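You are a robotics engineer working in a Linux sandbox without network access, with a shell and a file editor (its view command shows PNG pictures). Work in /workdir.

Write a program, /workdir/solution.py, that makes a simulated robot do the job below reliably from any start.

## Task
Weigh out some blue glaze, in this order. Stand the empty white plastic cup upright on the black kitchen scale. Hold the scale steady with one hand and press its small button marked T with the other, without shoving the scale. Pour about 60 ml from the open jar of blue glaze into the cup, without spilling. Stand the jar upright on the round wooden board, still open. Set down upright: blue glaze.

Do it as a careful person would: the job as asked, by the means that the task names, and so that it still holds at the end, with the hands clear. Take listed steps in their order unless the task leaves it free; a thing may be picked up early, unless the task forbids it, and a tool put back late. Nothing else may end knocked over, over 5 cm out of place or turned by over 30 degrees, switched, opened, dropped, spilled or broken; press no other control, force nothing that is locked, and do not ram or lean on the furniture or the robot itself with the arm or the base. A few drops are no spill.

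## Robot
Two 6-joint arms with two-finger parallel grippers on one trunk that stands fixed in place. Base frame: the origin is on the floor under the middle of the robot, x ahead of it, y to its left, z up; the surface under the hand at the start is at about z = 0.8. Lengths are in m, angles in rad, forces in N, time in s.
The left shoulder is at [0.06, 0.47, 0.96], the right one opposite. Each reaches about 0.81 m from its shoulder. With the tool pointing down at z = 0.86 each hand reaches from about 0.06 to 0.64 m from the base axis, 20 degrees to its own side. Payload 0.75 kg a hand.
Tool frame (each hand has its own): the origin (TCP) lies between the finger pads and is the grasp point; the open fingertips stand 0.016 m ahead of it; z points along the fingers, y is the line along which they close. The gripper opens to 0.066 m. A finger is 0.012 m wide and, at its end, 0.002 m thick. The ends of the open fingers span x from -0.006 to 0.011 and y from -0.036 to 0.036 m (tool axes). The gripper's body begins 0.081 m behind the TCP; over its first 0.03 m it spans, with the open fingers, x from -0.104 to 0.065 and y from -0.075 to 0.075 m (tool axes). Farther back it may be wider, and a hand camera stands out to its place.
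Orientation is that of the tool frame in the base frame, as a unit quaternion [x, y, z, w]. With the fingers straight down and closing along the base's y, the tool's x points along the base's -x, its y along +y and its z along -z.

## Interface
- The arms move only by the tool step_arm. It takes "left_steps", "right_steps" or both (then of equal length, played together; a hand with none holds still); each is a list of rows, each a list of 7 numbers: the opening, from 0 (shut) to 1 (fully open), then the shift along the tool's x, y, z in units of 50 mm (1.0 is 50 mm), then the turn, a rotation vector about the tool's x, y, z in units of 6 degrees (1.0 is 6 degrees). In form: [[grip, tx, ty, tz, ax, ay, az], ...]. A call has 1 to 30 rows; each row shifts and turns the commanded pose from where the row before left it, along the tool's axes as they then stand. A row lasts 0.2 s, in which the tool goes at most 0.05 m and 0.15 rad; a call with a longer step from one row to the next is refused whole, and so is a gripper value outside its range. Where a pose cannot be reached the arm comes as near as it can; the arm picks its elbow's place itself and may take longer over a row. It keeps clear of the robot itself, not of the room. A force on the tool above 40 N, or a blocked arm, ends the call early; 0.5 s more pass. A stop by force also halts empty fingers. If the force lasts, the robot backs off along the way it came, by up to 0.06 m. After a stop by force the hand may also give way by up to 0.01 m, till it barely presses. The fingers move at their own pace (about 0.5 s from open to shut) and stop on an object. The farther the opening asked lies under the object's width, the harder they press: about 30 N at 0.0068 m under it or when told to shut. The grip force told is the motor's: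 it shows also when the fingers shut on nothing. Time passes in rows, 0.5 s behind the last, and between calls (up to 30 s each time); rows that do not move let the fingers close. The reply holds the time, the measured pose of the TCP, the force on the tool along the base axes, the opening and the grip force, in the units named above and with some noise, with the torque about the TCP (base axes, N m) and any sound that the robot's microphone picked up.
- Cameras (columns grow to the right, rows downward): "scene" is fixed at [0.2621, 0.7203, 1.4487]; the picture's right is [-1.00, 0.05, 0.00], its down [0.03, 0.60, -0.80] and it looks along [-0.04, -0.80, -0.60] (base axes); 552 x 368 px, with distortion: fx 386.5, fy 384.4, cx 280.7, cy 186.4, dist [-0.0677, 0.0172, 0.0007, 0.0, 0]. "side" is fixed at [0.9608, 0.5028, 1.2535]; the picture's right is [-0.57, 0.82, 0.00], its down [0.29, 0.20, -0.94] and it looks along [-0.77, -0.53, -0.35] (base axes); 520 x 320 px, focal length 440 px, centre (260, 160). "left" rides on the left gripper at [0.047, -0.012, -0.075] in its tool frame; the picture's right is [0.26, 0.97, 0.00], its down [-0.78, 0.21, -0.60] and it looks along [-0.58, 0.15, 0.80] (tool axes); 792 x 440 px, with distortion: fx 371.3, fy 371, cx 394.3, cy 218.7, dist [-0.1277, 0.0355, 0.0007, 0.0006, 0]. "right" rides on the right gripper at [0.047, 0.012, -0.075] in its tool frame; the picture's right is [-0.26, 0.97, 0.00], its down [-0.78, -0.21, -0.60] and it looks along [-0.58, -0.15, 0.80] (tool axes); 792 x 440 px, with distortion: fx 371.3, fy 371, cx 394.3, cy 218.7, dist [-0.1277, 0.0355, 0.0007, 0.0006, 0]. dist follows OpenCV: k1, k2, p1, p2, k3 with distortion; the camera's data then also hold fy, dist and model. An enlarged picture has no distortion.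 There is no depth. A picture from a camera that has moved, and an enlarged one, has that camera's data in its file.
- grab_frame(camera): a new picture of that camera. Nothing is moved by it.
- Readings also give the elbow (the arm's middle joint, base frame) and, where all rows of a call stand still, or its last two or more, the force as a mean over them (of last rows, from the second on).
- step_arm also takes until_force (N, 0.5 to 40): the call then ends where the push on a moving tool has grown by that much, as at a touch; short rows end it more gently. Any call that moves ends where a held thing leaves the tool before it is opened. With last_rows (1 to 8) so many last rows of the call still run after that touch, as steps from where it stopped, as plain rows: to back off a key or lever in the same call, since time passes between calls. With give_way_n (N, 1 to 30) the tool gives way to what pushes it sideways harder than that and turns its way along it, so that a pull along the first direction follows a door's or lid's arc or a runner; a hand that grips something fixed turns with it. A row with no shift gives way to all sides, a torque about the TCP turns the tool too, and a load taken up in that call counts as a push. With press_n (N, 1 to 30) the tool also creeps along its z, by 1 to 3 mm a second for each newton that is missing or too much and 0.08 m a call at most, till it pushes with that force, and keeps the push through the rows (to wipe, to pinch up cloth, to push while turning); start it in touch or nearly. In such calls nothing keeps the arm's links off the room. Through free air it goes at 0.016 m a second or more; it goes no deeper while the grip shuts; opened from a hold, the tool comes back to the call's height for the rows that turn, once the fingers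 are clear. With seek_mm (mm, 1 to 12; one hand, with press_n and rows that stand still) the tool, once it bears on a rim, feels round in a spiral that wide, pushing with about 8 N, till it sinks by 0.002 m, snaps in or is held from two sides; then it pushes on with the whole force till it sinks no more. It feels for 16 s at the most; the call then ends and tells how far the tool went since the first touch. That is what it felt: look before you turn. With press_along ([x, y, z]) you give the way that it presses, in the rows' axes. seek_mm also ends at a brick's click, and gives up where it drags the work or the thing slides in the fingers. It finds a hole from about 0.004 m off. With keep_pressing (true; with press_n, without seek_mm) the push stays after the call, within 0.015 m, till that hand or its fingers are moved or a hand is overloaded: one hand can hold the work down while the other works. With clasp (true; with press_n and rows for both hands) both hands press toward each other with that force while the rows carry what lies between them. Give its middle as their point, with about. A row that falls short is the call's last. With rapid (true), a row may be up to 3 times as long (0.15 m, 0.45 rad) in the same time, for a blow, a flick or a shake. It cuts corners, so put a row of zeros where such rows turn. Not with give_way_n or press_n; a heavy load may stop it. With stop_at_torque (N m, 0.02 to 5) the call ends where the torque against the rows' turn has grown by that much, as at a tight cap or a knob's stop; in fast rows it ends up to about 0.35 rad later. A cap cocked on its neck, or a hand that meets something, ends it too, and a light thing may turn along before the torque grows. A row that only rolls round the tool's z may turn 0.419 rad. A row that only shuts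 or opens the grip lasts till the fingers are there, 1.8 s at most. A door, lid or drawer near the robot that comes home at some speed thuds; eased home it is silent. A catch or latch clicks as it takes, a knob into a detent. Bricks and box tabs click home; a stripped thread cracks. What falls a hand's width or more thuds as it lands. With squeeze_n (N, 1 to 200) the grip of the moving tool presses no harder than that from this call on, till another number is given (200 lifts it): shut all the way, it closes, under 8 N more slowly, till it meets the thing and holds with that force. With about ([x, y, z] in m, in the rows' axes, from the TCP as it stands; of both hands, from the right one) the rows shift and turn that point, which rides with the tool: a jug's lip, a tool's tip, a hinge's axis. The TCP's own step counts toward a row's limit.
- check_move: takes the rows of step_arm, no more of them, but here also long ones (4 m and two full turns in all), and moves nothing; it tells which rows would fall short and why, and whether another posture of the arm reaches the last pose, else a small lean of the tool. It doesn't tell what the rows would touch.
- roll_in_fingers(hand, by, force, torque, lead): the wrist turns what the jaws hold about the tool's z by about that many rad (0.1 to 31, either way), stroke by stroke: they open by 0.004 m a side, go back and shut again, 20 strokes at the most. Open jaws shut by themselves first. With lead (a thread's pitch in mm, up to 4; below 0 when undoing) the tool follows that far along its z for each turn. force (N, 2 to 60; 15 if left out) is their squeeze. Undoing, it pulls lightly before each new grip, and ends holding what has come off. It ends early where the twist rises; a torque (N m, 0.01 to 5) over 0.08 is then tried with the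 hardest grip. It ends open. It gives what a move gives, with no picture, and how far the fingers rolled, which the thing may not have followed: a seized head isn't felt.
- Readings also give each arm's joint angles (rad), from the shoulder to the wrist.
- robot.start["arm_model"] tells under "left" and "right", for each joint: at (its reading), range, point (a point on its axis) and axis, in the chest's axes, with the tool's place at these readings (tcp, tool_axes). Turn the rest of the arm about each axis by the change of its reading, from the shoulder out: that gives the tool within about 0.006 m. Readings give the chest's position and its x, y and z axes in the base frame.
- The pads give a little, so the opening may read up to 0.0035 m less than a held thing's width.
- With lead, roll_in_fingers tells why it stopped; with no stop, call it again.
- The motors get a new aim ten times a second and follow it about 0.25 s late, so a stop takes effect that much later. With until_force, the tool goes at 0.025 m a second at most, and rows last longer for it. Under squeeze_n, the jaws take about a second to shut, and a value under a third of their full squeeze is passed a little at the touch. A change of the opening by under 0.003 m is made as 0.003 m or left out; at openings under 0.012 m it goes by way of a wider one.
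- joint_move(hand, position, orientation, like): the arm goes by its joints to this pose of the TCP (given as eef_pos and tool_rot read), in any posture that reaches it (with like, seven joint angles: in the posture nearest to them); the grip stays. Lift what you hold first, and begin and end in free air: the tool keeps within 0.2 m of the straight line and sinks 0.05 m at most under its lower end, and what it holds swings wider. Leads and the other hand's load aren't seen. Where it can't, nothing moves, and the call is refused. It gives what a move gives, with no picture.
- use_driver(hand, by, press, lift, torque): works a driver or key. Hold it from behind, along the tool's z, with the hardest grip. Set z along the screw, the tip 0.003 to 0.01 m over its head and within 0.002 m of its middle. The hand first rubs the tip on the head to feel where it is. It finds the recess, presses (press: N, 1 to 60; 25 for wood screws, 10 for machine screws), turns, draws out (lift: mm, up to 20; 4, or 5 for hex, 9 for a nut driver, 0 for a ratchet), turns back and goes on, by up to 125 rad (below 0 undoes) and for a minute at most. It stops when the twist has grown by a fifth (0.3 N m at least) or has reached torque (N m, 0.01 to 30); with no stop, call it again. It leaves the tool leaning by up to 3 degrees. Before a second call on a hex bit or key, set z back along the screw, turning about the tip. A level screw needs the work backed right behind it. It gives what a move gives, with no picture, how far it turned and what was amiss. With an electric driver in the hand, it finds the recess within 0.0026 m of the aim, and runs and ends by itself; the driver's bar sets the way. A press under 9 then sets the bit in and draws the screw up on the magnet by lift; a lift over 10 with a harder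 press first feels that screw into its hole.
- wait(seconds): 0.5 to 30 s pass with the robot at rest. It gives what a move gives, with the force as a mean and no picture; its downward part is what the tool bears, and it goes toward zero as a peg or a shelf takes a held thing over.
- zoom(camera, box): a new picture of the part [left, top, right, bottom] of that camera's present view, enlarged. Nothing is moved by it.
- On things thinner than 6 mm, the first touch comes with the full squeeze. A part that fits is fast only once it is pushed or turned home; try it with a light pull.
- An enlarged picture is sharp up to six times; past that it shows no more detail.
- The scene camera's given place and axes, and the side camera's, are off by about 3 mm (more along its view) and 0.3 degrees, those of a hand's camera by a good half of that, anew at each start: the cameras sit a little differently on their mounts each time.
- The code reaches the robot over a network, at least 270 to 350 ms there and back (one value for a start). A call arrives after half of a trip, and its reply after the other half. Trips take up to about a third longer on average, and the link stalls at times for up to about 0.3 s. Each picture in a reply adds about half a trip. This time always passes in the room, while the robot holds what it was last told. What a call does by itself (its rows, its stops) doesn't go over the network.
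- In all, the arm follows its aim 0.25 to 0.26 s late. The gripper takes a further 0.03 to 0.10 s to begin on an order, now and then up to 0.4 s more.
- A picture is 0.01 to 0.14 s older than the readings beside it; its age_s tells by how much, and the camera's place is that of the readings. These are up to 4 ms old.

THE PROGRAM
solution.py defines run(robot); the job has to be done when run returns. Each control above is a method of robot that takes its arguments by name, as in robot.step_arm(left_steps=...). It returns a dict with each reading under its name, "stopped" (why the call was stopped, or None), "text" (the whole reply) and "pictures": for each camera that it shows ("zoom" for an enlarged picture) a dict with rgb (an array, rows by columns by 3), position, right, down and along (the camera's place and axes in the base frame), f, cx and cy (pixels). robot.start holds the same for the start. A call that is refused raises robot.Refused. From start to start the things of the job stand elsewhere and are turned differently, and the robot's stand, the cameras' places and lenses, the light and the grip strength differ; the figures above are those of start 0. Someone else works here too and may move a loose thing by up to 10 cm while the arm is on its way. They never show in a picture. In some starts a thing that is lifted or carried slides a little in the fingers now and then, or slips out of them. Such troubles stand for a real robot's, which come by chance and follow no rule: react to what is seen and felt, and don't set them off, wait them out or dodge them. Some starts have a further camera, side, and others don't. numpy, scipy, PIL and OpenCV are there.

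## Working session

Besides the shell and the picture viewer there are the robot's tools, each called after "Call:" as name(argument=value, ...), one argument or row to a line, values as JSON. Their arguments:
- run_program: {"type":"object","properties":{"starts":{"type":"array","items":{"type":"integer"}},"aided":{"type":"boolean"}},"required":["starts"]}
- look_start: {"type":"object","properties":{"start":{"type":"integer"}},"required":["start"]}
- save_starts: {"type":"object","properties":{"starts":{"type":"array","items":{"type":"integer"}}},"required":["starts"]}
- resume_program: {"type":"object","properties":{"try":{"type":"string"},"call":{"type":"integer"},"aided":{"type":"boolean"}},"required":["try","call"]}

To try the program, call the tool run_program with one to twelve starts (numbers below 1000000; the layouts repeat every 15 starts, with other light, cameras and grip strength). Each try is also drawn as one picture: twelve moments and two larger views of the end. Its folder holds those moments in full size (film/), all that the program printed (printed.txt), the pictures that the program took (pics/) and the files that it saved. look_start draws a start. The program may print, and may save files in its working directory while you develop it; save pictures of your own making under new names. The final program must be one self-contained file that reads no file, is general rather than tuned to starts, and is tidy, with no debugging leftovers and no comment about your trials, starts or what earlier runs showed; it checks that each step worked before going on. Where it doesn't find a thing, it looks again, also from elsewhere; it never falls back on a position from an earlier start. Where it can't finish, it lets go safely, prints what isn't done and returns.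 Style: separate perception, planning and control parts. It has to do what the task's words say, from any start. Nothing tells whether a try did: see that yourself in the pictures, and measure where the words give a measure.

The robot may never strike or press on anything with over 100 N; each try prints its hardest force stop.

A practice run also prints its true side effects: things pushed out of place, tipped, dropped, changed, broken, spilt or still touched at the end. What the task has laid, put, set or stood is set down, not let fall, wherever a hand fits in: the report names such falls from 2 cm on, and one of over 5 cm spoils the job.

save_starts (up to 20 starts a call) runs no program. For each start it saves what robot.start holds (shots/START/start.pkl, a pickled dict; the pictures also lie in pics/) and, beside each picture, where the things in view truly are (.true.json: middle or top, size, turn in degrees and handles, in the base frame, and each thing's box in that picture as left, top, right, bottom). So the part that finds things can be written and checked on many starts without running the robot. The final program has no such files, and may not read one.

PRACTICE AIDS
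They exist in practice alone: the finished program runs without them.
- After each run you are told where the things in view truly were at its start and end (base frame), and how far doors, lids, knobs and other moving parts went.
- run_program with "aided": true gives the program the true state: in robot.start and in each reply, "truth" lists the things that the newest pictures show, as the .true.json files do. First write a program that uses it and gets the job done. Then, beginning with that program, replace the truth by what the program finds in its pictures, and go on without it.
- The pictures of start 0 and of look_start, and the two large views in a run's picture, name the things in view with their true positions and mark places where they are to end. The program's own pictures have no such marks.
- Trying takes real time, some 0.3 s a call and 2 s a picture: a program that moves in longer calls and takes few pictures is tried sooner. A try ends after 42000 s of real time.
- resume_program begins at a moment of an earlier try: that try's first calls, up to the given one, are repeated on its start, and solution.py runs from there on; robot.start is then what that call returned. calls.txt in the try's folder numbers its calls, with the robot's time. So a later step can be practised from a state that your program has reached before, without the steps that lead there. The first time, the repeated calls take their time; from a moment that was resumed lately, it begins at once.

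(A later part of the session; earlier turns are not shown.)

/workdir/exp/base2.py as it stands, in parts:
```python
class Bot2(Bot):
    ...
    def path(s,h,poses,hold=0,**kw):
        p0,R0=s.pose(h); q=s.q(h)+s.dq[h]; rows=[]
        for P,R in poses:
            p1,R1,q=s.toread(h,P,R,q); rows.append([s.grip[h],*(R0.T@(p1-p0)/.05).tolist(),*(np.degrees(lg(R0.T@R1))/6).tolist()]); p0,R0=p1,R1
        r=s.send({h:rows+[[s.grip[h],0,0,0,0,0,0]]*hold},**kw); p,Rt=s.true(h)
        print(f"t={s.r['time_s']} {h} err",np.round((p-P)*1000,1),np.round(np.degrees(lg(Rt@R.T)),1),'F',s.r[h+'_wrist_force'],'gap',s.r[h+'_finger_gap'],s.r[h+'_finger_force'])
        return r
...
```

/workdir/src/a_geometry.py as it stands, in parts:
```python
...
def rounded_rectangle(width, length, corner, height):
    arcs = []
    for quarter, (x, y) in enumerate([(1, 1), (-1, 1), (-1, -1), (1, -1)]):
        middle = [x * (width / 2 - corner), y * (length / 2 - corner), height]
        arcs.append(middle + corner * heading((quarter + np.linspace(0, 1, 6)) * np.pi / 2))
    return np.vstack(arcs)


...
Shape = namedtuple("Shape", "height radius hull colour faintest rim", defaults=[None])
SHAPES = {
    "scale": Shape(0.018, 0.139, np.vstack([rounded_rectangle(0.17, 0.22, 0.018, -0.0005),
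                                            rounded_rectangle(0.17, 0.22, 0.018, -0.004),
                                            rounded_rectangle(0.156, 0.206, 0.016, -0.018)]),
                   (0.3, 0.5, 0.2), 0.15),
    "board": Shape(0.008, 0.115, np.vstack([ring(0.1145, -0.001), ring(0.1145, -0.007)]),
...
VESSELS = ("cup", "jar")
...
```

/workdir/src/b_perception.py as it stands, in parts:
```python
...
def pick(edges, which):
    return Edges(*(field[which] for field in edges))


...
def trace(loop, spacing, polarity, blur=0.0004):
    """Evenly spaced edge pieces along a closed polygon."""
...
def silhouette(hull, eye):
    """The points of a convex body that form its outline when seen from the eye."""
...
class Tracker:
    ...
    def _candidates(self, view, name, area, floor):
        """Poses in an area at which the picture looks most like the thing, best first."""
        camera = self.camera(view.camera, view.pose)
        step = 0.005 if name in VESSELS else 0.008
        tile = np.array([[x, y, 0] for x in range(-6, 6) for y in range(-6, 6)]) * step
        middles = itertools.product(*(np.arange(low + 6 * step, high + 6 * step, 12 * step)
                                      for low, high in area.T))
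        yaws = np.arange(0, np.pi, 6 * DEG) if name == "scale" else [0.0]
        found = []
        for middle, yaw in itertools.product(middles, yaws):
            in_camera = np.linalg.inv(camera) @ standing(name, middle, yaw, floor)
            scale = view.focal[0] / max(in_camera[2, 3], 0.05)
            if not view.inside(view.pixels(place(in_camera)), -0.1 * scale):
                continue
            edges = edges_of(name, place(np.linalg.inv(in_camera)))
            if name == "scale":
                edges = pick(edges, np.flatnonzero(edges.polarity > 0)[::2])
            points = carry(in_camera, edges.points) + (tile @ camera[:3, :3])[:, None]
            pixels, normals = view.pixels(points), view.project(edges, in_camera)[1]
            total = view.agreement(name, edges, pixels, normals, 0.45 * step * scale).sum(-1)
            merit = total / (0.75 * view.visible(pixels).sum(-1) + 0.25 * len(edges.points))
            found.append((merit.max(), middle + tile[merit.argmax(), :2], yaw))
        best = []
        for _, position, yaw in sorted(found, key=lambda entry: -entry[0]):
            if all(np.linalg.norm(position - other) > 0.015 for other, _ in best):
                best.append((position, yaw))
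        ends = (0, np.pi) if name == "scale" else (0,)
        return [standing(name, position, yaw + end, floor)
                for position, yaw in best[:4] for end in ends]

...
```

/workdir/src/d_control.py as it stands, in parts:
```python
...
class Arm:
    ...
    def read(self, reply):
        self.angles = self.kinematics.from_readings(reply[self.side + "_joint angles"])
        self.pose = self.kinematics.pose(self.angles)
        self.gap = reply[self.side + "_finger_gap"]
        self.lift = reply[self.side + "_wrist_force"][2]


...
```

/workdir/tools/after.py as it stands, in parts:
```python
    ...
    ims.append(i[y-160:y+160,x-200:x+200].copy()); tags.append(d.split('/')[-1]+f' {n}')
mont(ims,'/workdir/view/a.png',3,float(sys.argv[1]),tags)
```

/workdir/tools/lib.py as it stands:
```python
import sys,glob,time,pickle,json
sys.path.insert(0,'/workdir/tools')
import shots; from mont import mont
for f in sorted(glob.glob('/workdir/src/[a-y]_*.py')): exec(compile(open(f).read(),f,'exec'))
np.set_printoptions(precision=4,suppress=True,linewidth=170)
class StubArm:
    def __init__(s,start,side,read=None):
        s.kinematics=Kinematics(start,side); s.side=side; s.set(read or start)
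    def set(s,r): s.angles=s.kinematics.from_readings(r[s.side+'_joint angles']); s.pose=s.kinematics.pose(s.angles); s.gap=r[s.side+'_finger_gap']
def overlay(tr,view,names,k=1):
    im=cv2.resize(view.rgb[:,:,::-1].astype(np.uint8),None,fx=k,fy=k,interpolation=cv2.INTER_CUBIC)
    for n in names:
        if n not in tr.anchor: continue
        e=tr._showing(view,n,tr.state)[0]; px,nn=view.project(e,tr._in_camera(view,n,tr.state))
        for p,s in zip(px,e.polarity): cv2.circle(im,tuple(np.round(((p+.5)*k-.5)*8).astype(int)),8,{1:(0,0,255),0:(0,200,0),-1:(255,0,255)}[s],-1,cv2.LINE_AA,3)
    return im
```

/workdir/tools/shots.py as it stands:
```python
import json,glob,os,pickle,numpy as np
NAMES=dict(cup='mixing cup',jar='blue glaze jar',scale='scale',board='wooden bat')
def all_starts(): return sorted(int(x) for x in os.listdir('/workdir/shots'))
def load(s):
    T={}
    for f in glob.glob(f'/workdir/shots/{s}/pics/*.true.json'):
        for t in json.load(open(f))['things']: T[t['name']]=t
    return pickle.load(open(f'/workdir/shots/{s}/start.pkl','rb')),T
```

```bash
cd /workdir && cat src/e_job.py src/z_dev.py; cat tools/build.sh
```

```text
# ======================================================================================
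# The job
# ======================================================================================


class Job:
    """The steps of the task. Each can be started again from wherever it went wrong."""

    SQUEEZE = {"cup": 12, "jar": 200}
    GRAMS_PER_RADIAN = 6.5 / DEG

    def __init__(self, robot):
        self.arms = {side: Arm(robot.start, side) for side in SIDES}
        self.eyes = Eyes(robot, self.arms)
        self.tracker = self.eyes.tracker
        self.planner = Planner(self.arms, self.eyes)
        self.control = Controller(robot, self.arms, self.tracker)
        self.taken_from = {}
        self.poured = 0

    # ---- moving and looking

    def free_hands(self, point):
        """The empty hands, the nearest to a point first."""
        return sorted((side for side in SIDES if not self.tracker.held_by(side)),
                      key=lambda side: np.linalg.norm(self.arms[side].kinematics.shoulder - point))

    def move(self, side, pose):
        pace = 0.5 if self.tracker.held_by(side) else 1.0
        self.control.follow(side, self.planner.route(side, pose), pace)

    def rest(self, *sides):
        for side in sides:
            pose = self.planner.resting(side)
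            if not self.tracker.held_by(side) and np.linalg.norm(self.tracker.tool(side) - pose) > 0.1:
                self.move(side, pose)

    def face(self, side, targets, seen_from, **options):
        """Bring a hand's camera to a new place from which it sees the targets."""
        self.move(side, self.planner.viewpoint(side, targets, seen_from, **options))
        self.control.grip(side, FULL_GAP)
        seen_from.append(self.tracker.angles(side))

    def find(self, name):
        """Search for a thing, first near where it last was, and from several places."""
        areas = [WORK_AREA]
        if name in self.tracker.anchor:
            last = place(self.tracker.thing(name))[:2]
            areas.insert(0, np.array([last - 0.13, last + 0.13]))
        for area in areas:
            if any(self.eyes.search(camera, name, area) for camera in self.eyes.fixed):
                return
            width = area[1, 1] - area[0, 1]
            for y in np.linspace(*area[:, 1], 2 * int(np.ceil(width / 0.4)) + 1)[1::2]:
                middle, seen_from = np.array([area[:, 0].mean(), y, TABLE + 0.04]), []
                side = self.free_hands(middle)[0]
                self.rest(OTHER[side])
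                for _ in range(2):
                    self.face(side, middle + ring(0.1, 0, 16), seen_from, ignore=[name])
                    if self.eyes.search(side, name, area):
                        return
        raise Trouble(f"the {name} is nowhere to be seen")

    def is_in_place(self, name, side=None):
        """Whether any camera, this hand's first, shows a thing where it is expected or close by."""
        cameras = [side, OTHER[side], *self.eyes.fixed] if side else [*self.eyes.fixed, *SIDES]
        for times in (0, 5) if name in self.tracker.anchor else ():
            self.tracker.doubt(name, times)
            if any(self.eyes.confirms(camera, name) for camera in cameras):
                return True
        return False

    def locate(self, *names):
        for name in names:
            if not self.is_in_place(name):
                self.find(name)

    def check(self, name, side):
        if not self.is_in_place(name, side):
            raise Trouble(f"the {name} is no longer where it was")

    def weigh(self, side, coming=np.zeros((0, 4))):
        """Read the scale with an empty hand's camera or a fixed one, moving the hand if need be."""
        seen_from = [self.tracker.angles(side)]
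        for _ in range(4):
            for camera in [side, *self.eyes.fixed]:
                grams = self.eyes.grams(camera)
                if grams is not None:
                    return grams
            self.face(side, carry(self.tracker.thing("scale"), DISPLAY_OUTLINE), seen_from, coming=coming)
        raise Trouble("the scale's display cannot be read")

    # ---- handling the vessels

    def stands_on(self, name, support):
        self.locate(support, name)
        return self.tracker.is_over(name, support)

    def check_hold(self, name):
        """Make sure that a vessel is still in the fingers, and see how it lies in them."""
        side = self.tracker.holder[name]
        if self.arms[side].gap < 0.001:
            raise Trouble(f"the {name} is not in the fingers")
        self.is_in_place(name, OTHER[side])

    def pick_up(self, name, support, to_pour=False):
        self.rest(*SIDES)
        self.locate(name)
        side, turn, grip = self.planner.grasp(name, support, to_pour)
        self.control.grip(side, PINCH_GAP)
        self.move(side, raised(self.tracker.thing(name) @ turn @ grip, HOVER))
        for height in (0.036, 0):
            self.check(name, side)
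            self.control.reach(side, raised(self.tracker.thing(name) @ turn @ grip, height), pace=0.3)
        self.check(name, side)
        self.taken_from[name] = self.tracker.thing(name) @ turn
        self.control.grip(side, 0, squeeze_n=5)
        self.control.grip(side, 0, squeeze_n=self.SQUEEZE[name])
        self.tracker.picked_up(name, side, self.taken_from[name])
        self.control.rise(side, 0.03, pace=0.25)
        self.check_hold(name)

    def lower(self, name, pose):
        """Lower the held vessel till it stands at this pose."""
        tool = pose @ np.linalg.inv(self.tracker.in_hand(name))
        if not self.control.touch(self.tracker.holder[name], tool, force=4, beyond=0.012):
            raise Trouble(f"the {name} met nothing to stand on")

    def release(self, name):
        side = self.tracker.holder[name]
        for gap in (0.01, 0.023):
            self.control.grip(side, gap)
        self.tracker.let_go(name)
        self.control.rise(side, HOVER, pace=0.3)

    def put_back(self, name):
        """Stand a held vessel where it was taken from."""
        side, pose = self.tracker.holder[name], self.taken_from[name]
        self.move(side, raised(pose, 0.03) @ np.linalg.inv(self.tracker.in_hand(name)))
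        self.lower(name, pose)
        self.release(name)

    def stand(self, name, support):
        """Stand a vessel on the scale or the board, unless it is there."""
        if name not in self.tracker.holder:
            if self.stands_on(name, support):
                return
            self.pick_up(name, support)
        side = self.tracker.holder[name]
        self.rest(OTHER[side])
        self.locate(support)
        spot = self.planner.spot(name, support)
        self.move(side, raised(self.tracker.thing(support) @ spot, 0.03) @ np.linalg.inv(self.tracker.in_hand(name)))
        self.check_hold(name)
        self.check(support, side)
        self.lower(name, self.tracker.thing(support) @ spot)
        self.check(support, side)
        self.release(name)
        self.check(name, side)
        if not self.stands_on(name, support):
            raise Trouble(f"the {name} does not stand on the {support}")

    # ---- the steps

    def survey(self):
        """Find the things, and learn each arm's errors by looking at them from several postures."""
        for name in SHAPES:
            any(self.eyes.search(camera, name, WORK_AREA) for camera in self.eyes.fixed)
        if "scale" not in self.tracker.anchor:
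            self.find("scale")
        for side in SIDES:
            self.rest(OTHER[side])
            seen_from, good_views = [], 0
            while good_views < 4:
                if len(seen_from) > 6:
                    raise Trouble(f"the {side} hand's camera does not make out the scale")
                self.face(side, carry(self.tracker.thing("scale"), SHAPES["scale"].hull[:24]), seen_from)
                if "scale" in self.eyes.look(side):
                    good_views += 1
                elif not self.is_in_place("scale"):
                    self.find("scale")
        for name in SHAPES:
            if name not in self.tracker.anchor:
                self.find(name)

    def place_cup(self):
        self.stand("cup", "scale")

    def tare(self):
        self.rest(*SIDES)
        self.stand("cup", "scale")
        holder, hold, press = self.planner.tare()
        presser = OTHER[holder]
        poses = {holder: hold, presser: press}
        for side, pose in poses.items():
            self.control.grip(side, 0, squeeze_n=200)
            self.move(side, raised(self.tracker.thing("scale") @ pose, HOVER))
            self.check("scale", side)
        for side, pose in poses.items():
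            self.control.reach(side, raised(self.tracker.thing("scale") @ pose, 0.025), tolerance=0.004)
            self.check("scale", side)
        if not self.control.touch(holder, self.tracker.thing("scale") @ hold, force=7, beyond=0.012):
            raise Trouble("the steadying hand did not meet the scale")
        self.check("scale", presser)
        self.control.touch(presser, self.tracker.thing("scale") @ press, force=27, beyond=0.012)
        self.control.rise(presser, HOVER)
        self.control.rise(holder, HOVER)
        self.rest(presser)
        if self.weigh(holder) > 1:
            raise Trouble("the scale does not show zero")

    def tip_jar(self, azimuth, tilts, spare=0.0, pace=0.5):
        """Take the jar through these tilts, with its lip over the cup."""
        side = self.tracker.holder["jar"]
        jars = raised(pouring(self.tracker.thing("cup"), azimuth, np.array(tilts)), spare)
        way = self.arms[side].kinematics.solve(jars @ np.linalg.inv(self.tracker.in_hand("jar")))
        self.control.follow(side, np.vstack([self.tracker.angles(side), way]), pace)

    def right_jar(self, azimuth):
        """Tip the jar back, rising a little as it starts."""
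        tilts = np.linspace(tilt_of(self.tracker.thing("jar")), 0, 16)[1:]
        self.tip_jar(azimuth, tilts, spare=0.015)

    def dose(self, azimuth, watcher, swept):
        """Tip the jar a little at a time till the scale shows enough."""
        wanted = TARGET_ML * GRAMS_PER_ML - 1
        self.tip_jar(azimuth, np.linspace(0, 24 * DEG, 9))
        self.check("cup", watcher)
        while self.poured < wanted - 1:
            self.check_hold("jar")
            tilt = tilt_of(self.tracker.thing("jar"))
            if tilt > 92 * DEG:
                raise Trouble("no more glaze comes out of the jar")
            step = np.clip((wanted - self.poured) / self.GRAMS_PER_RADIAN, 0.3 * DEG, 3.5 * DEG)
            self.tip_jar(azimuth, [tilt + (step if self.poured else 3 * DEG)])
            if self.poured:
                self.control.wait(1)
            self.poured = self.weigh(watcher, swept)

    def pour(self):
        if "jar" not in self.tracker.holder:
            self.stand("cup", "scale")
            self.pick_up("jar", "board", to_pour=True)
        side = self.tracker.holder["jar"]
        watcher = OTHER[side]
        self.rest(watcher)
        if not self.stands_on("cup", "scale"):
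            self.put_back("jar")
            raise Trouble("the cup is no longer on the scale")
        azimuth, swept = self.planner.pour()
        targets = np.vstack([carry(self.tracker.thing("scale"), DISPLAY_OUTLINE),
                             carry(self.tracker.thing("cup"), ring(0.055, 0, 8))])
        self.face(watcher, targets, [], coming=swept)
        self.poured = self.weigh(watcher, swept)
        self.check("cup", watcher)
        upright = pouring(self.tracker.thing("cup"), azimuth, 0.0)
        self.move(side, raised(upright, 0.01) @ np.linalg.inv(self.tracker.in_hand("jar")))
        self.check_hold("jar")
        self.check("cup", watcher)
        try:
            self.dose(azimuth, watcher, swept)
        finally:
            self.right_jar(azimuth)
        self.poured = self.weigh(watcher, swept)

    def place_jar(self):
        self.stand("jar", "board")
        self.rest(*SIDES)

    # ---- when something has gone wrong

    def back_off(self):
        """Take note of what has left the fingers, and lift the hands clear of the things."""
        for side in SIDES:
            name = self.tracker.held_by(side)
            if name and self.arms[side].gap < 0.001:
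                self.tracker.let_go(name)
                self.control.grip(side, PINCH_GAP)
            missing = TABLE + (0.13 if self.tracker.held_by(side) else 0.17) - self.tracker.tool(side)[2, 3]
            if missing > 0.005:
                self.control.rise(side, missing)

    def give_up(self):
        """Stand down whatever is held, and take the hands away."""
        self.back_off()
        for name in list(self.tracker.holder):
            self.put_back(name)
        self.rest(*SIDES)


def attempt(step, job, tries, errors):
    """Try a step several times. Returns what went wrong last, or None if it worked."""
    for count in range(tries):
        try:
            if count:
                job.back_off()
            step()
            return None
        except errors as error:
            trouble = error
            print(f"Setback: {trouble}.")
    return trouble


def run(robot):
    job = Job(robot)
    errors = (Trouble, robot.Refused)
    steps = [("find the things", job.survey),
             ("stand the cup on the scale", job.place_cup),
             ("tare the scale", job.tare),
             (f"pour {TARGET_ML} ml of glaze", job.pour),
             ("stand the jar on the board", job.place_jar)]
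    for index, (_, step) in enumerate(steps):
        trouble = attempt(step, job, 5, errors)
        if trouble:
            attempt(job.give_up, job, 3, errors)
            print(f"Not done ({trouble}): " + "; ".join(title for title, _ in steps[index:]) + ".")
            return
    print(f"Done: the scale shows {job.poured} g of glaze.")


# ---------------- development logging (not part of the final program)
import pickle, time, traceback, builtins, os
_LOG = []
def note(*a):
    with open('out.txt', 'a') as f: builtins.print(*a, file=f)
_print = builtins.print
def print(*a):
    _print(*a); note('##', *a)
_T = {}
_TN = dict(cup='mixing cup', jar='blue glaze jar', scale='scale', board='wooden bat')
def _slim(r):
    r = dict(r)
    if r.get('pictures'): r['pictures'] = {c: {k: (cv2.imencode('.png', np.asarray(v))[1] if k == 'rgb' else v) for k, v in p.items()} for c, p in r['pictures'].items()}
    return r
class Spy:
    def __init__(s, robot):
        s.r = robot; s.Refused = robot.Refused; s.start = robot.start; s.t = 0; s.n = 0; s.truth(s.start)
    def truth(s, r):
        for t in r.get('truth', []): _T[t['name']] = t
        s.t = r.get('time_s', s.t)
    def __getattr__(s, name):
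        def call(**kw):
            s.n += 1
            try: r = getattr(s.r, name)(**kw)
            except s.Refused as e: _LOG.append((name, kw, str(e))); raise
            if not REPLAY: _LOG.append((name, kw, _slim(r)))
            s.truth(r)
            if name == 'step_arm':
                extra = [l for l in r['text'].split('\n') if l and not l.startswith(('left_', 'right_', 'chest', 'time_s', 'left joints', 'right joints', 'stops so'))]
                if extra: note('   TEXT', extra)
            return r
        return call
REPLAY = False; HOOK = None
def _wrap(cls, name, show):
    f = getattr(cls, name)
    def g(self, *a, **k):
        t = time.process_time(); r = f(self, *a, **k); txt = show(self, r, *a)
        if txt is not None: note(f'[{SPY.n} t={SPY.t}] {name} {txt}' + (f' cpu {time.process_time()-t:.1f}' if time.process_time() - t > 1 else ''))
        return r
    setattr(cls, name, g)
def _f(v, k=1, d=0): return '(' + ' '.join(f'{x*k:.{d}f}' for x in v) + ')'
def _err(tr, n):
    t = _T.get(_TN[n])
    if not t: return ''
    P = tr.thing(n); e = _f(carry(P, -UP[None] * SHAPES[n].height / 2)[0] - t['centre'], 1e3)
    return e + (f" tilt {tilt_of(P)/DEG:.0f}/{t['tilt']}" if n in tr.holder or t['tilt'] else '')
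def _obs(tr, r, view, names, *a):
    if HOOK: HOOK(tr, view, names, r)
    sc = {n: tr.score(view, n, tr.state) for n in names}
    return view.camera + ('Z ' if not view.distortion.any() else ' ') + ' '.join(f"{n}{'' if n in r else '!'} {s:.2f}{_err(tr, n)}" for n, s in sc.items() if s is not None)
def _pose(P): return _f(place(P), 1e3) + f' lean {180-tilt_of(P)/DEG:.0f}'
_wrap(Tracker, 'observe', _obs)
_wrap(Tracker, 'guesses', lambda s, r, v, n, a: f'{v.camera} {n} ' + ' '.join(_f(place(m[2][n]), 1e3) for m in r))
_wrap(Eyes, 'grams', lambda s, r, c: f'{c} {r}')
_wrap(Job, 'move', lambda s, r, h, P: f'{h} {_pose(P)} err {_f(place(s.tracker.tool(h)-P),1e3)} q {_f(s.arms[h].angles,1/DEG)}')
_wrap(Controller, 'reach', lambda s, r, h, P, *a: f'{h} {_pose(P)} err {_f(place(s.tracker.tool(h)-P),1e3,1)} F {s.arms[h].lift} other {s.arms[OTHER[h]].lift} gap {s.arms[h].gap}')
_wrap(Controller, 'touch', lambda s, r, h, P, *a: f'{h} {r} off {_f(place(s.tracker.tool(h)-P),1e3,1)}')
_wrap(Controller, 'grip', lambda s, r, h, g: f'{h} {g} -> {s.arms[h].gap}')
_wrap(Planner, 'grasp', lambda s, r, *a: f'{a} {r[0]} grip {_f(turn_of(r[2]),1/DEG)}')
_wrap(Planner, 'tare', lambda s, r: f'holder {r[0]} {_pose(r[1])} {_pose(r[2])}')
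_wrap(Planner, 'pour', lambda s, r: f'az {r[0]/DEG:.0f}')
_wrap(Planner, 'viewpoint', lambda s, r, *a: '')
_wrap(Job, 'tip_jar', lambda s, r, az, t, *a: f'{t[-1]/DEG:.1f} -> {tilt_of(s.tracker.thing("jar"))/DEG:.1f} lip {_f(carry(s.tracker.thing("jar"), np.array([[.0305,0,0]]))[0]-place(s.tracker.thing("cup")),1e3)}')
for _n in ('survey', 'place_cup', 'tare', 'pour', 'place_jar'):
    _wrap(Job, _n, lambda s, r: '=========== ' + ' '.join(_f(s.tracker.offsets(h), 1/DEG, 1) for h in SIDES))
_run = run
def run(robot):
    global SPY
    SPY = Spy(robot)
    try: _run(SPY)
    except Exception: print(traceback.format_exc()[-900:])
    finally:
        note('cpu', time.process_time(), 'calls', SPY.n, 't', SPY.t)
        if not REPLAY: pickle.dump(dict(start=_slim(robot.start), log=_LOG), open('log.pkl', 'wb'))
#!/bin/sh
cd /workdir; if [ "$1" = final ]; then cat src/[a-y]_*.py; else cat src/[a-z]_*.py; fi > solution.py; python3 -m py_compile solution.py && wc -l solution.py
```

```bash
cd /workdir && sed -n 40,320p src/b_perception.py
```

```text
def seen_through_mouth(edges, eye, radius):
    share = eye[2] / (eye[2] - edges.points[:, 2:])
    crossings = eye + share * (edges.points - eye)
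    return pick(edges, np.linalg.norm(crossings[:, :2], axis=1) < radius)


def facing(edges, eye):
    outward = np.cross(edges.tangents, UP)
    return pick(edges, (outward * unit(eye - edges.points)).sum(1) > 0.2)


def edges_of(name, eye):
    """The edges that a thing shows to an eye, which is given in the thing's frame."""
    shape = SHAPES[name]
    vessel = name in VESSELS
    outline = trace(silhouette(shape.hull, eye), 0.004 if vessel else 0.007, int(not vessel))
    on_floor = outline.points[:, 2] < 0.005 - shape.height
    outline.blur[on_floor] = 0.0015
    if name == "board":
        return outline
    if name == "scale":
        return join([outline, trace(DISPLAY_OUTLINE, 0.003, -1, 0.0002)])
    parts = [pick(outline, outline.points[:, 2] < -0.004)]
    if name == "cup":
        floor = trace(ring(0.030, -0.072), 0.005, 1, 0.0015)
        parts += [trace(ring(0.039, 0), 0.003, 0, 0.0008), seen_through_mouth(floor, eye, 0.035)]
    else:
        neck = trace(ring(0.0295, -0.019), 0.004, 1, 0.0006)
        parts += [trace(ring(0.0322, 0), 0.005, 0), trace(ring(0.0295, 0), 0.004, 1),
                  seen_through_mouth(neck, eye, 0.027),
                  facing(trace(ring(0.0340, -0.0135), 0.004, -1), eye),
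                  facing(trace(ring(0.0345, -0.0167), 0.004, 1), eye)]
    return join(parts)


class View:
    """One picture with the data of its camera."""

    def __init__(self, camera, picture):
        self.camera = camera
        self.rgb = np.asarray(picture["rgb"], np.float32)
        self.size = np.array(self.rgb.shape[1::-1])
        self.pose = frame_of(picture["position"], [picture[k] for k in ("right", "down", "along")])
        self.focal = np.array([picture["f"], picture.get("fy", picture["f"])])
        self.centre = np.array([picture["cx"], picture["cy"]])
        self.distortion = np.array(picture.get("dist", np.zeros(5)), float)
        self.free = None
        self._slopes = {}

    def pixels(self, points):
        """Where points of the camera's frame appear."""
        x, y = np.moveaxis(points[..., :2] / np.maximum(points[..., 2:], 1e-3), -1, 0)
        k1, k2, p1, p2, k3 = self.distortion
        r2 = np.minimum(x * x + y * y, 4)
        gain = 1 + r2 * (k1 + r2 * (k2 + r2 * k3))
        bent = np.stack([x * gain + 2 * p1 * x * y + p2 * (r2 + 2 * x * x),
                         y * gain + 2 * p2 * x * y + p1 * (r2 + 2 * y * y)], axis=-1)
        return bent * self.focal + self.centre

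    def project(self, edges, in_camera):
        """Pixels of the edge pieces, and their outward normals in the picture."""
        pixels = self.pixels(carry(in_camera, edges.points))
        ahead = self.pixels(carry(in_camera, edges.points + 1e-4 * edges.tangents))
        return pixels, unit((ahead - pixels)[..., ::-1] * [-1, 1])

    def inside(self, pixels, border=4):
        return ((pixels > border) & (pixels < self.size - 1 - border)).all(-1)

    def mask_out(self, pose, spheres):
        """Note which parts of the table are behind the spheres."""
        grid = np.stack(np.meshgrid(*(np.arange(1.5, n, 4) for n in self.size)), axis=-1)
        matrix = np.c_[np.diag([*self.focal, 0])[:, :2], [*self.centre, 1]]
        flat = cv2.undistortPoints(grid.reshape(-1, 1, 2), matrix, self.distortion)[:, 0]
        rays = np.c_[flat, np.ones(len(flat))] @ pose[:3, :3].T
        ranges = (pose[2, 3] - TABLE) / np.maximum(-rays[:, 2:], 0.1)
        covered = hidden(place(pose), place(pose) + rays * ranges, spheres)
        self.free = ~covered.reshape(grid.shape[:2])

    def visible(self, pixels):
        cells = np.clip(pixels, 0, self.size - 5).astype(int) // 4
        return self.inside(pixels) & self.free[cells[..., 1], cells[..., 0]]

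    def blue_share(self, outline):
        """How much of what lies within these pixels is blue."""
        within = np.zeros(self.rgb.shape[:2], np.uint8)
        cv2.fillConvexPoly(within, cv2.convexHull(outline.astype(np.int32)), 1)
        red, _, blue = self.rgb[within > 0].T
        return np.sum(blue + 15 > 1.28 * (red + 15)) / max(len(red), 1)

    def grey(self, name):
        return np.exp(np.log(self.rgb + 20) @ np.float32(SHAPES[name].colour))

    def slopes(self, name, blur):
        """Direction of the brightness slope at each pixel: length 1 at clear edges, else less."""
        blur = 0.8 * 1.3 ** round(np.log(max(blur / 0.8, 1)) / np.log(1.3))
        if (name, blur) not in self._slopes:
            smooth = cv2.GaussianBlur(np.log(self.grey(name)), (0, 0), blur)
            slope = np.dstack(np.gradient(smooth)[::-1])
            strength = np.linalg.norm(slope, axis=2, keepdims=True)
            floor = max(SHAPES[name].faintest / (2.5 * blur), np.percentile(strength[::4, ::4], 50))
            self._slopes[name, blur] = slope / np.hypot(strength, floor)
        return self._slopes[name, blur]

    def agreement(self, name, edges, pixels, normals, blur):
        """For each edge piece: near 1 if the picture has such an edge there, 0 if unseen."""
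        cells = np.clip(pixels + 0.5, 0, self.size - 1).astype(int)
        slope = self.slopes(name, blur)[cells[..., 1], cells[..., 0]]
        across = (slope * normals).sum(-1)
        either = 2 * across ** 2 - (slope ** 2).sum(-1)
        signed = either.clip(0) * np.sign(across) * edges.polarity
        return np.where(edges.polarity == 0, either, signed) * self.visible(pixels)

    def nearest_edges(self, name, polarity, pixels, normals, window):
        """Distance along each normal to the picture's edge, and whether there is one."""
        steps = np.arange(-window, window + 0.01, 0.5)
        beside = np.multiply.outer([-1.5, 0, 1.5], normals[:, ::-1] * [1, -1])
        spots = (pixels + beside)[:, :, None] + steps[:, None] * normals[:, None]
        grey = cv2.GaussianBlur(self.grey(name), (0, 0), 0.7)
        profiles = map_coordinates(grey, [spots[..., 1], spots[..., 0]], order=1, mode="nearest")
        profiles = profiles.mean(0)
        slope = np.gradient(profiles, 0.5, axis=1)
        slope = np.where(polarity[:, None] == 0, np.abs(slope), slope * polarity[:, None])
        peaks = np.zeros_like(slope)
        peaks[:, 1:-1] = slope[:, 1:-1] * (slope[:, 1:-1] > np.maximum(slope[:, :-2], slope[:, 2:]))
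        best = (np.sqrt(peaks.clip(0)) * np.exp(-0.5 * (steps / window) ** 2)).argmax(1).clip(1)
        before, peak, after = (slope[np.arange(len(best)), best + k] for k in (-1, 0, 1))
        fine = 0.25 * (after - before) / np.maximum(2 * peak - before - after, 1e-6)
        clear = peaks[np.arange(len(best)), best] > SHAPES[name].faintest * profiles.mean(1) / 5
        return steps[best] + fine.clip(-0.25, 0.25), clear


def read_display(view, in_camera):
    """The grams that the scale shows, from 0 to 99, or None where they cannot be read."""
    cells = np.array([[[".-+#".index(c) for c in digit] for digit in line.split()]
                      for line in DIGITS.strip().splitlines()], np.float32)
    glyphs = [cv2.resize(cells[:, digit], None, fx=3, fy=3) for digit in range(10)]
    across, up = np.meshgrid(np.arange(-14.5, 15), -np.arange(-20.5, 21))
    window = np.stack([across, up, 0 * up], axis=-1) * DIGIT_CELL / 3 + DISPLAY + NUMBER_MIDDLE
    grey = view.grey("scale")

    def ink_at(slot):
        pixels = view.pixels(carry(in_camera, window + [slot * DIGIT_PITCH, 0, 0]))
        patch = map_coordinates(grey, [pixels[..., 1], pixels[..., 0]], order=1)
        return -cv2.GaussianBlur(patch, (0, 0), 1)

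    def digit_at(slot):
        ink = ink_at(slot)
        fits = [cv2.matchTemplate(ink, glyph, cv2.TM_CCOEFF_NORMED).max() for glyph in glyphs]
        second, best = np.sort(fits)[-2:]
        return int(np.argmax(fits)) if best > 0.82 and 1 - second > 1.5 * (1 - best) else None

    tens, ones = digit_at(-0.5), digit_at(0.5)
    if tens and ones is not None:
        return 10 * tens + ones
    blank_before = ink_at(-1)[8:-8, 8:-8].std() < 0.3 * ink_at(0).std()
    return digit_at(0) if blank_before else None


class Tracker:
    """Kalman filter over the errors of arms and cameras and the poses of the things.

    It is fed by fitting the things' edges to pictures. A held thing rides on its hand.
    """

    JOINT_ERROR = np.array([2.0, 1.2, 1.5, 4.0, 2.5, 3.5]) * DEG
    JOINT_PLAY = np.array([0.12, 0.15, 0.2, 0.3, 0.3, 0.3]) * DEG
    HAND_MOUNT = np.array([0.002] * 3 + [0.2 * DEG] * 3)
    FIXED_MOUNT = np.array([0.003, 0.003, 0.006] + [0.3 * DEG] * 3)
    JUST_FOUND = np.array([0.008, 0.008, 0.0005, 0.002, 0.002, 4 * DEG])
    NUDGED = np.array([0.0008, 0.0008, 0, 0, 0, 0.2 * DEG])
    GRIPPED = np.array([0.0015, 0.0015, 0.0015, 1.5 * DEG, 1.5 * DEG, 1.5 * DEG])
    SLID = np.array([0.0015, 0.0002, 0.002, 0.3 * DEG, 3 * DEG, 0.5 * DEG])
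    CONVINCING = {"scale": 0.42, "board": 0.42, "cup": 0.36, "jar": 0.36}
    SURE = {"scale": 0.5, "board": 0.5, "cup": 0.45, "jar": 0.45}

    def __init__(self, arms, fixed_cameras):
        self.arms = arms
        errors = {camera: self.FIXED_MOUNT for camera in fixed_cameras}
        for side in SIDES:
            errors.update({side: self.HAND_MOUNT, side + " joints": self.JOINT_ERROR,
                           side + " play": self.JOINT_PLAY})
        errors.update({name: np.zeros(6) for name in SHAPES})
        self.part = {key: slice(6 * k, 6 * k + 6) for k, key in enumerate(errors)}
        self.state = np.zeros(6 * len(errors))
        self.covariance = np.diag(np.concatenate(list(errors.values())) ** 2)
        self.anchor, self.holder = {}, {}
        self.last_looked = {side: arms[side].angles for side in SIDES}
        self.random = np.random.default_rng(0)

    # ---- present estimates; a stack of states gives a stack of poses

    def _get(self, key, state):
        return (self.state if state is None else state)[..., self.part[key]]

    def _correction(self, key, state):
        values = self._get(key, state)
        return frame(values[..., :3], values[..., 3:])

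    def offsets(self, side, state=None):
        """True joint angles less their readings."""
        return self._get(side + " joints", state) + self._get(side + " play", state)

    def angles(self, side, state=None):
        return self.arms[side].angles + self.offsets(side, state)

    def tool(self, side, state=None):
        return self.arms[side].kinematics.pose(self.angles(side, state))

    def spheres(self, side):
        return self.arms[side].kinematics.spheres(self.angles(side), self.arms[side].gap)

    def camera(self, name, told, state=None):
        """True pose of a camera whose pose is told as given."""
        if name in SIDES:
            told = self.tool(name, state) @ np.linalg.inv(self.arms[name].pose) @ told
        return told @ self._correction(name, state)

    def thing(self, name, state=None):
        if name in self.holder:
            return self.tool(self.holder[name], state) @ self.in_hand(name, state)
        return self.anchor[name] @ self._correction(name, state)

    def in_hand(self, name, state=None):
        return self._correction(name, state) @ self.anchor[name]

    def blockers(self, camera):
        """The arms' spheres as they stand in a camera's way, with a margin."""
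        parts = [np.delete(self.spheres(side), CAMERA_SPHERE, axis=0) + [0, 0, 0, 0.0015]
                 if side == camera else self.spheres(side) + [0, 0, 0, 0.006] for side in SIDES]
        return np.vstack(parts)

    def unhidden(self, name, eye, points):
        """Which points of a thing are not behind one of the other vessels."""
        others = [vessel_spheres(other, self.thing(other)) + [0, 0, 0, 0.002]
                  for other in VESSELS if other != name and other in self.anchor]
        return ~hidden(eye, points, np.vstack(others + [np.zeros((1, 4))]))

    # ---- changes that are known without looking

    def _restart(self, name, anchor, spread):
        self.anchor[name] = anchor
        part = self.part[name]
        self.state[part] = self.covariance[part, :] = self.covariance[:, part] = 0
        self._loosen(name, spread)

    def _loosen(self, key, spread):
        self.covariance[self.part[key], self.part[key]] += np.diag(np.square(spread))

    def stands_at(self, name, pose):
        self.holder.pop(name, None)
        self._restart(name, pose, self.JUST_FOUND)

    def picked_up(self, name, side, pose):
        self._restart(name, np.linalg.inv(self.tool(side)) @ pose, self.GRIPPED)
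        self.holder[name] = side

    def let_go(self, name):
        """The thing is taken to stand upright under where it was held."""
        foot = foot_of(name, self.thing(name))
        self.stands_at(name, standing(name, foot, floor=self.floor_at(foot)))

    def doubt(self, name, times=1):
        """Allow for a thing having slid in the fingers, or having been nudged."""
        self._loosen(name, times * (self.SLID if name in self.holder else self.NUDGED))

    def held_by(self, side):
        return next((name for name, holder in self.holder.items() if holder == side), None)

    def _let_time_pass(self, names):
        """Forget an arm's play as far as it has moved, and let the things have shifted."""
        for side in SIDES:
            angles, part = self.arms[side].angles, self.part[side + " play"]
            kept = np.exp(-0.1 - np.linalg.norm(angles - self.last_looked[side]) / 0.6)
            self.last_looked[side] = angles
            self.state[part] *= kept
            self.covariance[part, :] *= kept
            self.covariance[:, part] *= kept
            self._loosen(side + " play", self.JOINT_PLAY * np.sqrt(1 - kept ** 2))
        for name in names:
```

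```bash
cd /workdir && cat tools/evalset.py; cat /tmp/t19.py; cat tools/tdet.py; ls runs 2>/dev/null | tail -30; ls
```

```text
import os; os.environ['OMP_NUM_THREADS']=os.environ['OPENBLAS_NUM_THREADS']='1'
exec(open('/workdir/tools/lib.py').read()); cv2.setNumThreads(1)
from multiprocessing import Pool
def cases(d,name,held=False):
    D=pickle.load(open(d+'/log.pkl','rb')); S=pickle.load(open(d+'/set.pkl','rb')); arms={h:StubArm(D['start'],h) for h in SIDES}
    tr=Tracker(arms,[c for c in D['start']['pictures'] if c not in SIDES]); seen=[]
    for r in S:
        if name not in r['names'] or r['search'] or (name in r['holder'])!=held: continue
        key=(r['camera'],np.r_[r['arms']['left'][0],r['arms']['right'][0]]); pic=list(D['log'][r['n']-1][2]['pictures'].values())[0]
        key=(r['camera']+str('dist' in pic),key[1])
        if any(k==key[0] and np.abs(q-key[1]).max()<.25 for k,q in seen): continue
        for h in SIDES: arms[h].angles,arms[h].gap=r['arms'][h]; arms[h].pose=arms[h].kinematics.pose(arms[h].angles)
        tr.recall(r['memory']); tr.holder=dict(r['holder']); tr.last_looked=dict(r['last'])
        t=r['truth'].get(shots.NAMES[name])
        if t is None or np.linalg.norm(carry(tr.thing(name),-UP[None]*SHAPES[name].height/2)[0]-t['centre'])>.015: continue
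        seen.append(key); v=View(r['camera'],dict(pic,rgb=cv2.imdecode(pic['rgb'],1))); tr._let_time_pass([name]); v.mask_out(tr.camera(v.camera,v.pose),tr.blockers(v.camera))
        yield tr,v,r
def fitscore(tr,v,name):
    s0=tr.score(v,name,tr.state)
    if s0 is None: return np.nan
    return max(s0,tr.score(v,name,tr._fit(v,[name])[0]) or 0)
def runs(): return sorted(os.path.dirname(f) for f in glob.glob('/workdir/runs/*/set.pkl'))
exec(open('/workdir/tools/evalset.py').read())
S0=SHAPES['scale']; E0=edges_of
def variant(k):
    global edges_of
    th,near,far,faint=k
    SHAPES['scale']=S0._replace(hull=np.vstack([rounded_rectangle(.17,.22,.018,-.0005),rounded_rectangle(.17,.22,.018,-th)]) if th else S0.hull,faintest=faint)
    def e(name,eye):
        E=E0(name,eye)
        if name=='scale':
            out=E.polarity>0; low=E.points[:,2]<-.002; E.polarity[out&low]=near; E.polarity[out&~low]=far
        return E
    edges_of=e
V=[(0,1,1,.15),(.004,1,1,.15),(.005,1,1,.15),(.005,1,1,.08),(.005,0,1,.08),(.005,0,0,.08)]
def one(d):
    out=[]; rng=np.random.default_rng(0)
    for tr,v,r in cases(d,'scale'):
        m=tr.memory(); a=rng.integers(8)*np.pi/4; sh=frame(heading(a)*rng.uniform(.02,.07)); row=[]
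        for k in V:
            variant(k); v._slopes={}; tr.recall(m); g=fitscore(tr,v,'scale'); tr.anchor['scale']=tr.anchor['scale']@sh; row.append((g,fitscore(tr,v,'scale')))
        out.append((d[-11:],r['n'],r['camera'],row))
    return out
R=sum(Pool(2).map(one,runs()),[]); pickle.dump(R,open('/tmp/t19.pkl','wb'))
for cams in(('scene',),('side',),SIDES):
    A=np.array([r[3] for r in R if r[2] in cams]); print(cams,len(A))
    for i,k in enumerate(V): print('  ',k,'true',np.nanpercentile(A[:,i,0],[0,5,15,30,50]).round(2),'false',np.nanpercentile(A[:,i,1],[50,90,98,100]).round(2))
import os; os.environ['OMP_NUM_THREADS']=os.environ['OPENBLAS_NUM_THREADS']='1'
exec(open('/workdir/tools/lib.py').read()); cv2.setNumThreads(1)
from multiprocessing import Pool
cam=sys.argv[1]; NAMES=sys.argv[2].split(',')
def one(s):
    st,T=shots.load(s); arms={h:StubArm(st,h) for h in SIDES}; tr=Tracker(arms,['scene','side']); v=View(cam,st['pictures'][cam]); out={}
    for n in NAMES:
        t=T.get(shots.NAMES[n]); log=[]; m0=tr.memory(); keep=m0
        for m in tr.guesses(v,n,WORK_AREA):
            tr.recall(m); P=tr.thing(n); e=np.linalg.norm(place(P)[:2]-t['centre'][:2]); ye=(np.degrees(np.arctan2(P[1,0],P[0,0]))-t['yaw']+180)%360-180 if n=='scale' else 0
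            log.append((tr.score(v,n,tr.state) or 0,e,ye))
            if e<.02 and abs(ye)<5 and keep is m0: keep=m
        tr.recall(keep)
        good=[l for l in log if l[1]<.02 and abs(l[2])<5]; flip=[l for l in log if l[1]<.02 and abs(l[2])>170]; bad=[l for l in log if l[1]>.03]
        out[n]=(max(good)[0] if good else -1,max(good)[1] if good else -1,max(bad)[0] if bad else 0,max(flip)[0] if flip else 0)
    return s,out
S=shots.all_starts()[:int(sys.argv[3])] if len(sys.argv)>3 else shots.all_starts()
R=Pool(2).map(one,S)
for n in NAMES:
    A=np.array([o[n] for s,o in R]); print(n,'true',np.percentile(A[:,0],[0,5,25,50,100]).round(2),'err',np.percentile(A[:,1],[50,100]).round(4),'false',np.percentile(A[:,2],[50,90,100]).round(2))
    print('   weak',[(s,*np.round([o[n][0],o[n][2],o[n][3]],2).tolist()) for s,o in R if o[n][0]<max(o[n][2]+.12,o[n][3]+.08,Tracker.CONVINCING[n]+.05)])
002_start0
003_start2
003_start9
004_start2
004_start8
004_start9
005_start2
006_start2
007_start2
008_start2
009_start2
010_start2
011_start2
012_start2
013_start2
014_start2
017_start2
018_start0
018_start1
018_start3
018_start4
018_start5
019_start4
020_start4
021_start10
021_start6
021_start7
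021_start8
021_start9
__pycache__
exp
pics
runs
shots
solution.py
src
start0
tools
view
```

```bash
cd /workdir && cp -r src /tmp/src_021 && cat tools/lib.py && python3 - <<'E'
import sys; sys.path.insert(0,'tools'); from ed import sub
sub('a_geometry.py',('''    "scale": Shape(0.018, 0.139, np.vstack([rounded_rectangle(0.17, 0.22, 0.018, -0.0005),
                                            rounded_rectangle(0.17, 0.22, 0.018, -0.004),
                                            rounded_rectangle(0.156, 0.206, 0.016, -0.018)]),
                   (0.3, 0.5, 0.2), 0.15),''','''    "scale": Shape(0.018, 0.139, np.vstack([rounded_rectangle(0.17, 0.22, 0.018, -0.0005),
                                            rounded_rectangle(0.17, 0.22, 0.018, -0.005)]),
                   (0.3, 0.5, 0.2), 0.08),'''))
sub('b_perception.py',('''    vessel = name in VESSELS
    outline = trace(silhouette(shape.hull, eye), 0.004 if vessel else 0.007, int(not vessel))
''','''    spacing = 0.004 if name in VESSELS else 0.007
    outline = trace(silhouette(shape.hull, eye), spacing, int(name == "board"))
'''),('np.flatnonzero(edges.polarity > 0)[::2]','np.flatnonzero(edges.polarity == 0)[::2]'))
E
tools/build.sh; time python3 tools/tdet.py scene scale
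```

```text
import sys,glob,time,pickle,json
sys.path.insert(0,'/workdir/tools')
import shots; from mont import mont
for f in sorted(glob.glob('/workdir/src/[a-y]_*.py')): exec(compile(open(f).read(),f,'exec'))
np.set_printoptions(precision=4,suppress=True,linewidth=170)
class StubArm:
    def __init__(s,start,side,read=None):
        s.kinematics=Kinematics(start,side); s.side=side; s.set(read or start)
    def set(s,r): s.angles=s.kinematics.from_readings(r[s.side+'_joint angles']); s.pose=s.kinematics.pose(s.angles); s.gap=r[s.side+'_finger_gap']
def overlay(tr,view,names,k=1):
    im=cv2.resize(view.rgb[:,:,::-1].astype(np.uint8),None,fx=k,fy=k,interpolation=cv2.INTER_CUBIC)
    for n in names:
        if n not in tr.anchor: continue
        e=tr._showing(view,n,tr.state)[0]; px,nn=view.project(e,tr._in_camera(view,n,tr.state))
        for p,s in zip(px,e.polarity): cv2.circle(im,tuple(np.round(((p+.5)*k-.5)*8).astype(int)),8,{1:(0,0,255),0:(0,200,0),-1:(255,0,255)}[s],-1,cv2.LINE_AA,3)
    return im
1656 solution.py
scale true [-1.    0.55  0.74  0.85  0.92] err [0.0067 0.0165] false [0.33 0.41 0.68]
   weak [(4, 0.51, 0.4, 0.0), (6, 0.55, 0.27, 0.51), (14, -1.0, 0.33, 0.0), (134, 0.44, 0.34, 0.21)]
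real	2m11.719s
user	4m3.331s
sys	0m4.616s
```

```bash
cd /workdir && cp src/b_perception.py /tmp/b0.py && python3 - <<'E'
import sys; sys.path.insert(0,'tools'); from ed import sub
sub('b_perception.py',('''                edges = pick(edges, np.flatnonzero(edges.polarity == 0)[::2])
''','''                edges = pick(edges, np.flatnonzero(edges.polarity == 0)[::2])
                edges.polarity[:] = 1
'''))
E
time python3 tools/tdet.py scene scale; cp /tmp/b0.py src/b_perception.py
```

```text
scale true [-1.   -1.    0.74  0.85  0.92] err [0.0072 0.0179] false [0.3  0.47 0.68]
   weak [(1, -1.0, 0.33, 0.0), (4, 0.45, 0.3, 0.36), (6, -1.0, 0.32, 0.0), (9, -1.0, 0.33, 0.0), (14, -1, 0, 0), (113, -1.0, 0.34, 0.0), (118, -1.0, 0.27, 0.0), (134, -1, 0, 0), (139, -1.0, 0.41, 0.0)]
real	2m19.419s
user	4m15.941s
sys	0m4.713s
```

```bash
cd /workdir && python3 - <<'E'
exec(open('tools/lib.py').read())
ims=[]
for s in (4,6,14,134,8,9):
    st,T=shots.load(s); im=np.asarray(st['pictures']['scene']['rgb'])[:,:,::-1].copy(); cv2.putText(im,str(s),(5,20),0,.7,(0,0,255),2); ims.append(im)
cv2.imwrite('view/a.png',np.vstack([np.hstack(ims[:3]),np.hstack(ims[3:])]))
E
```

```text
(no output)
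```

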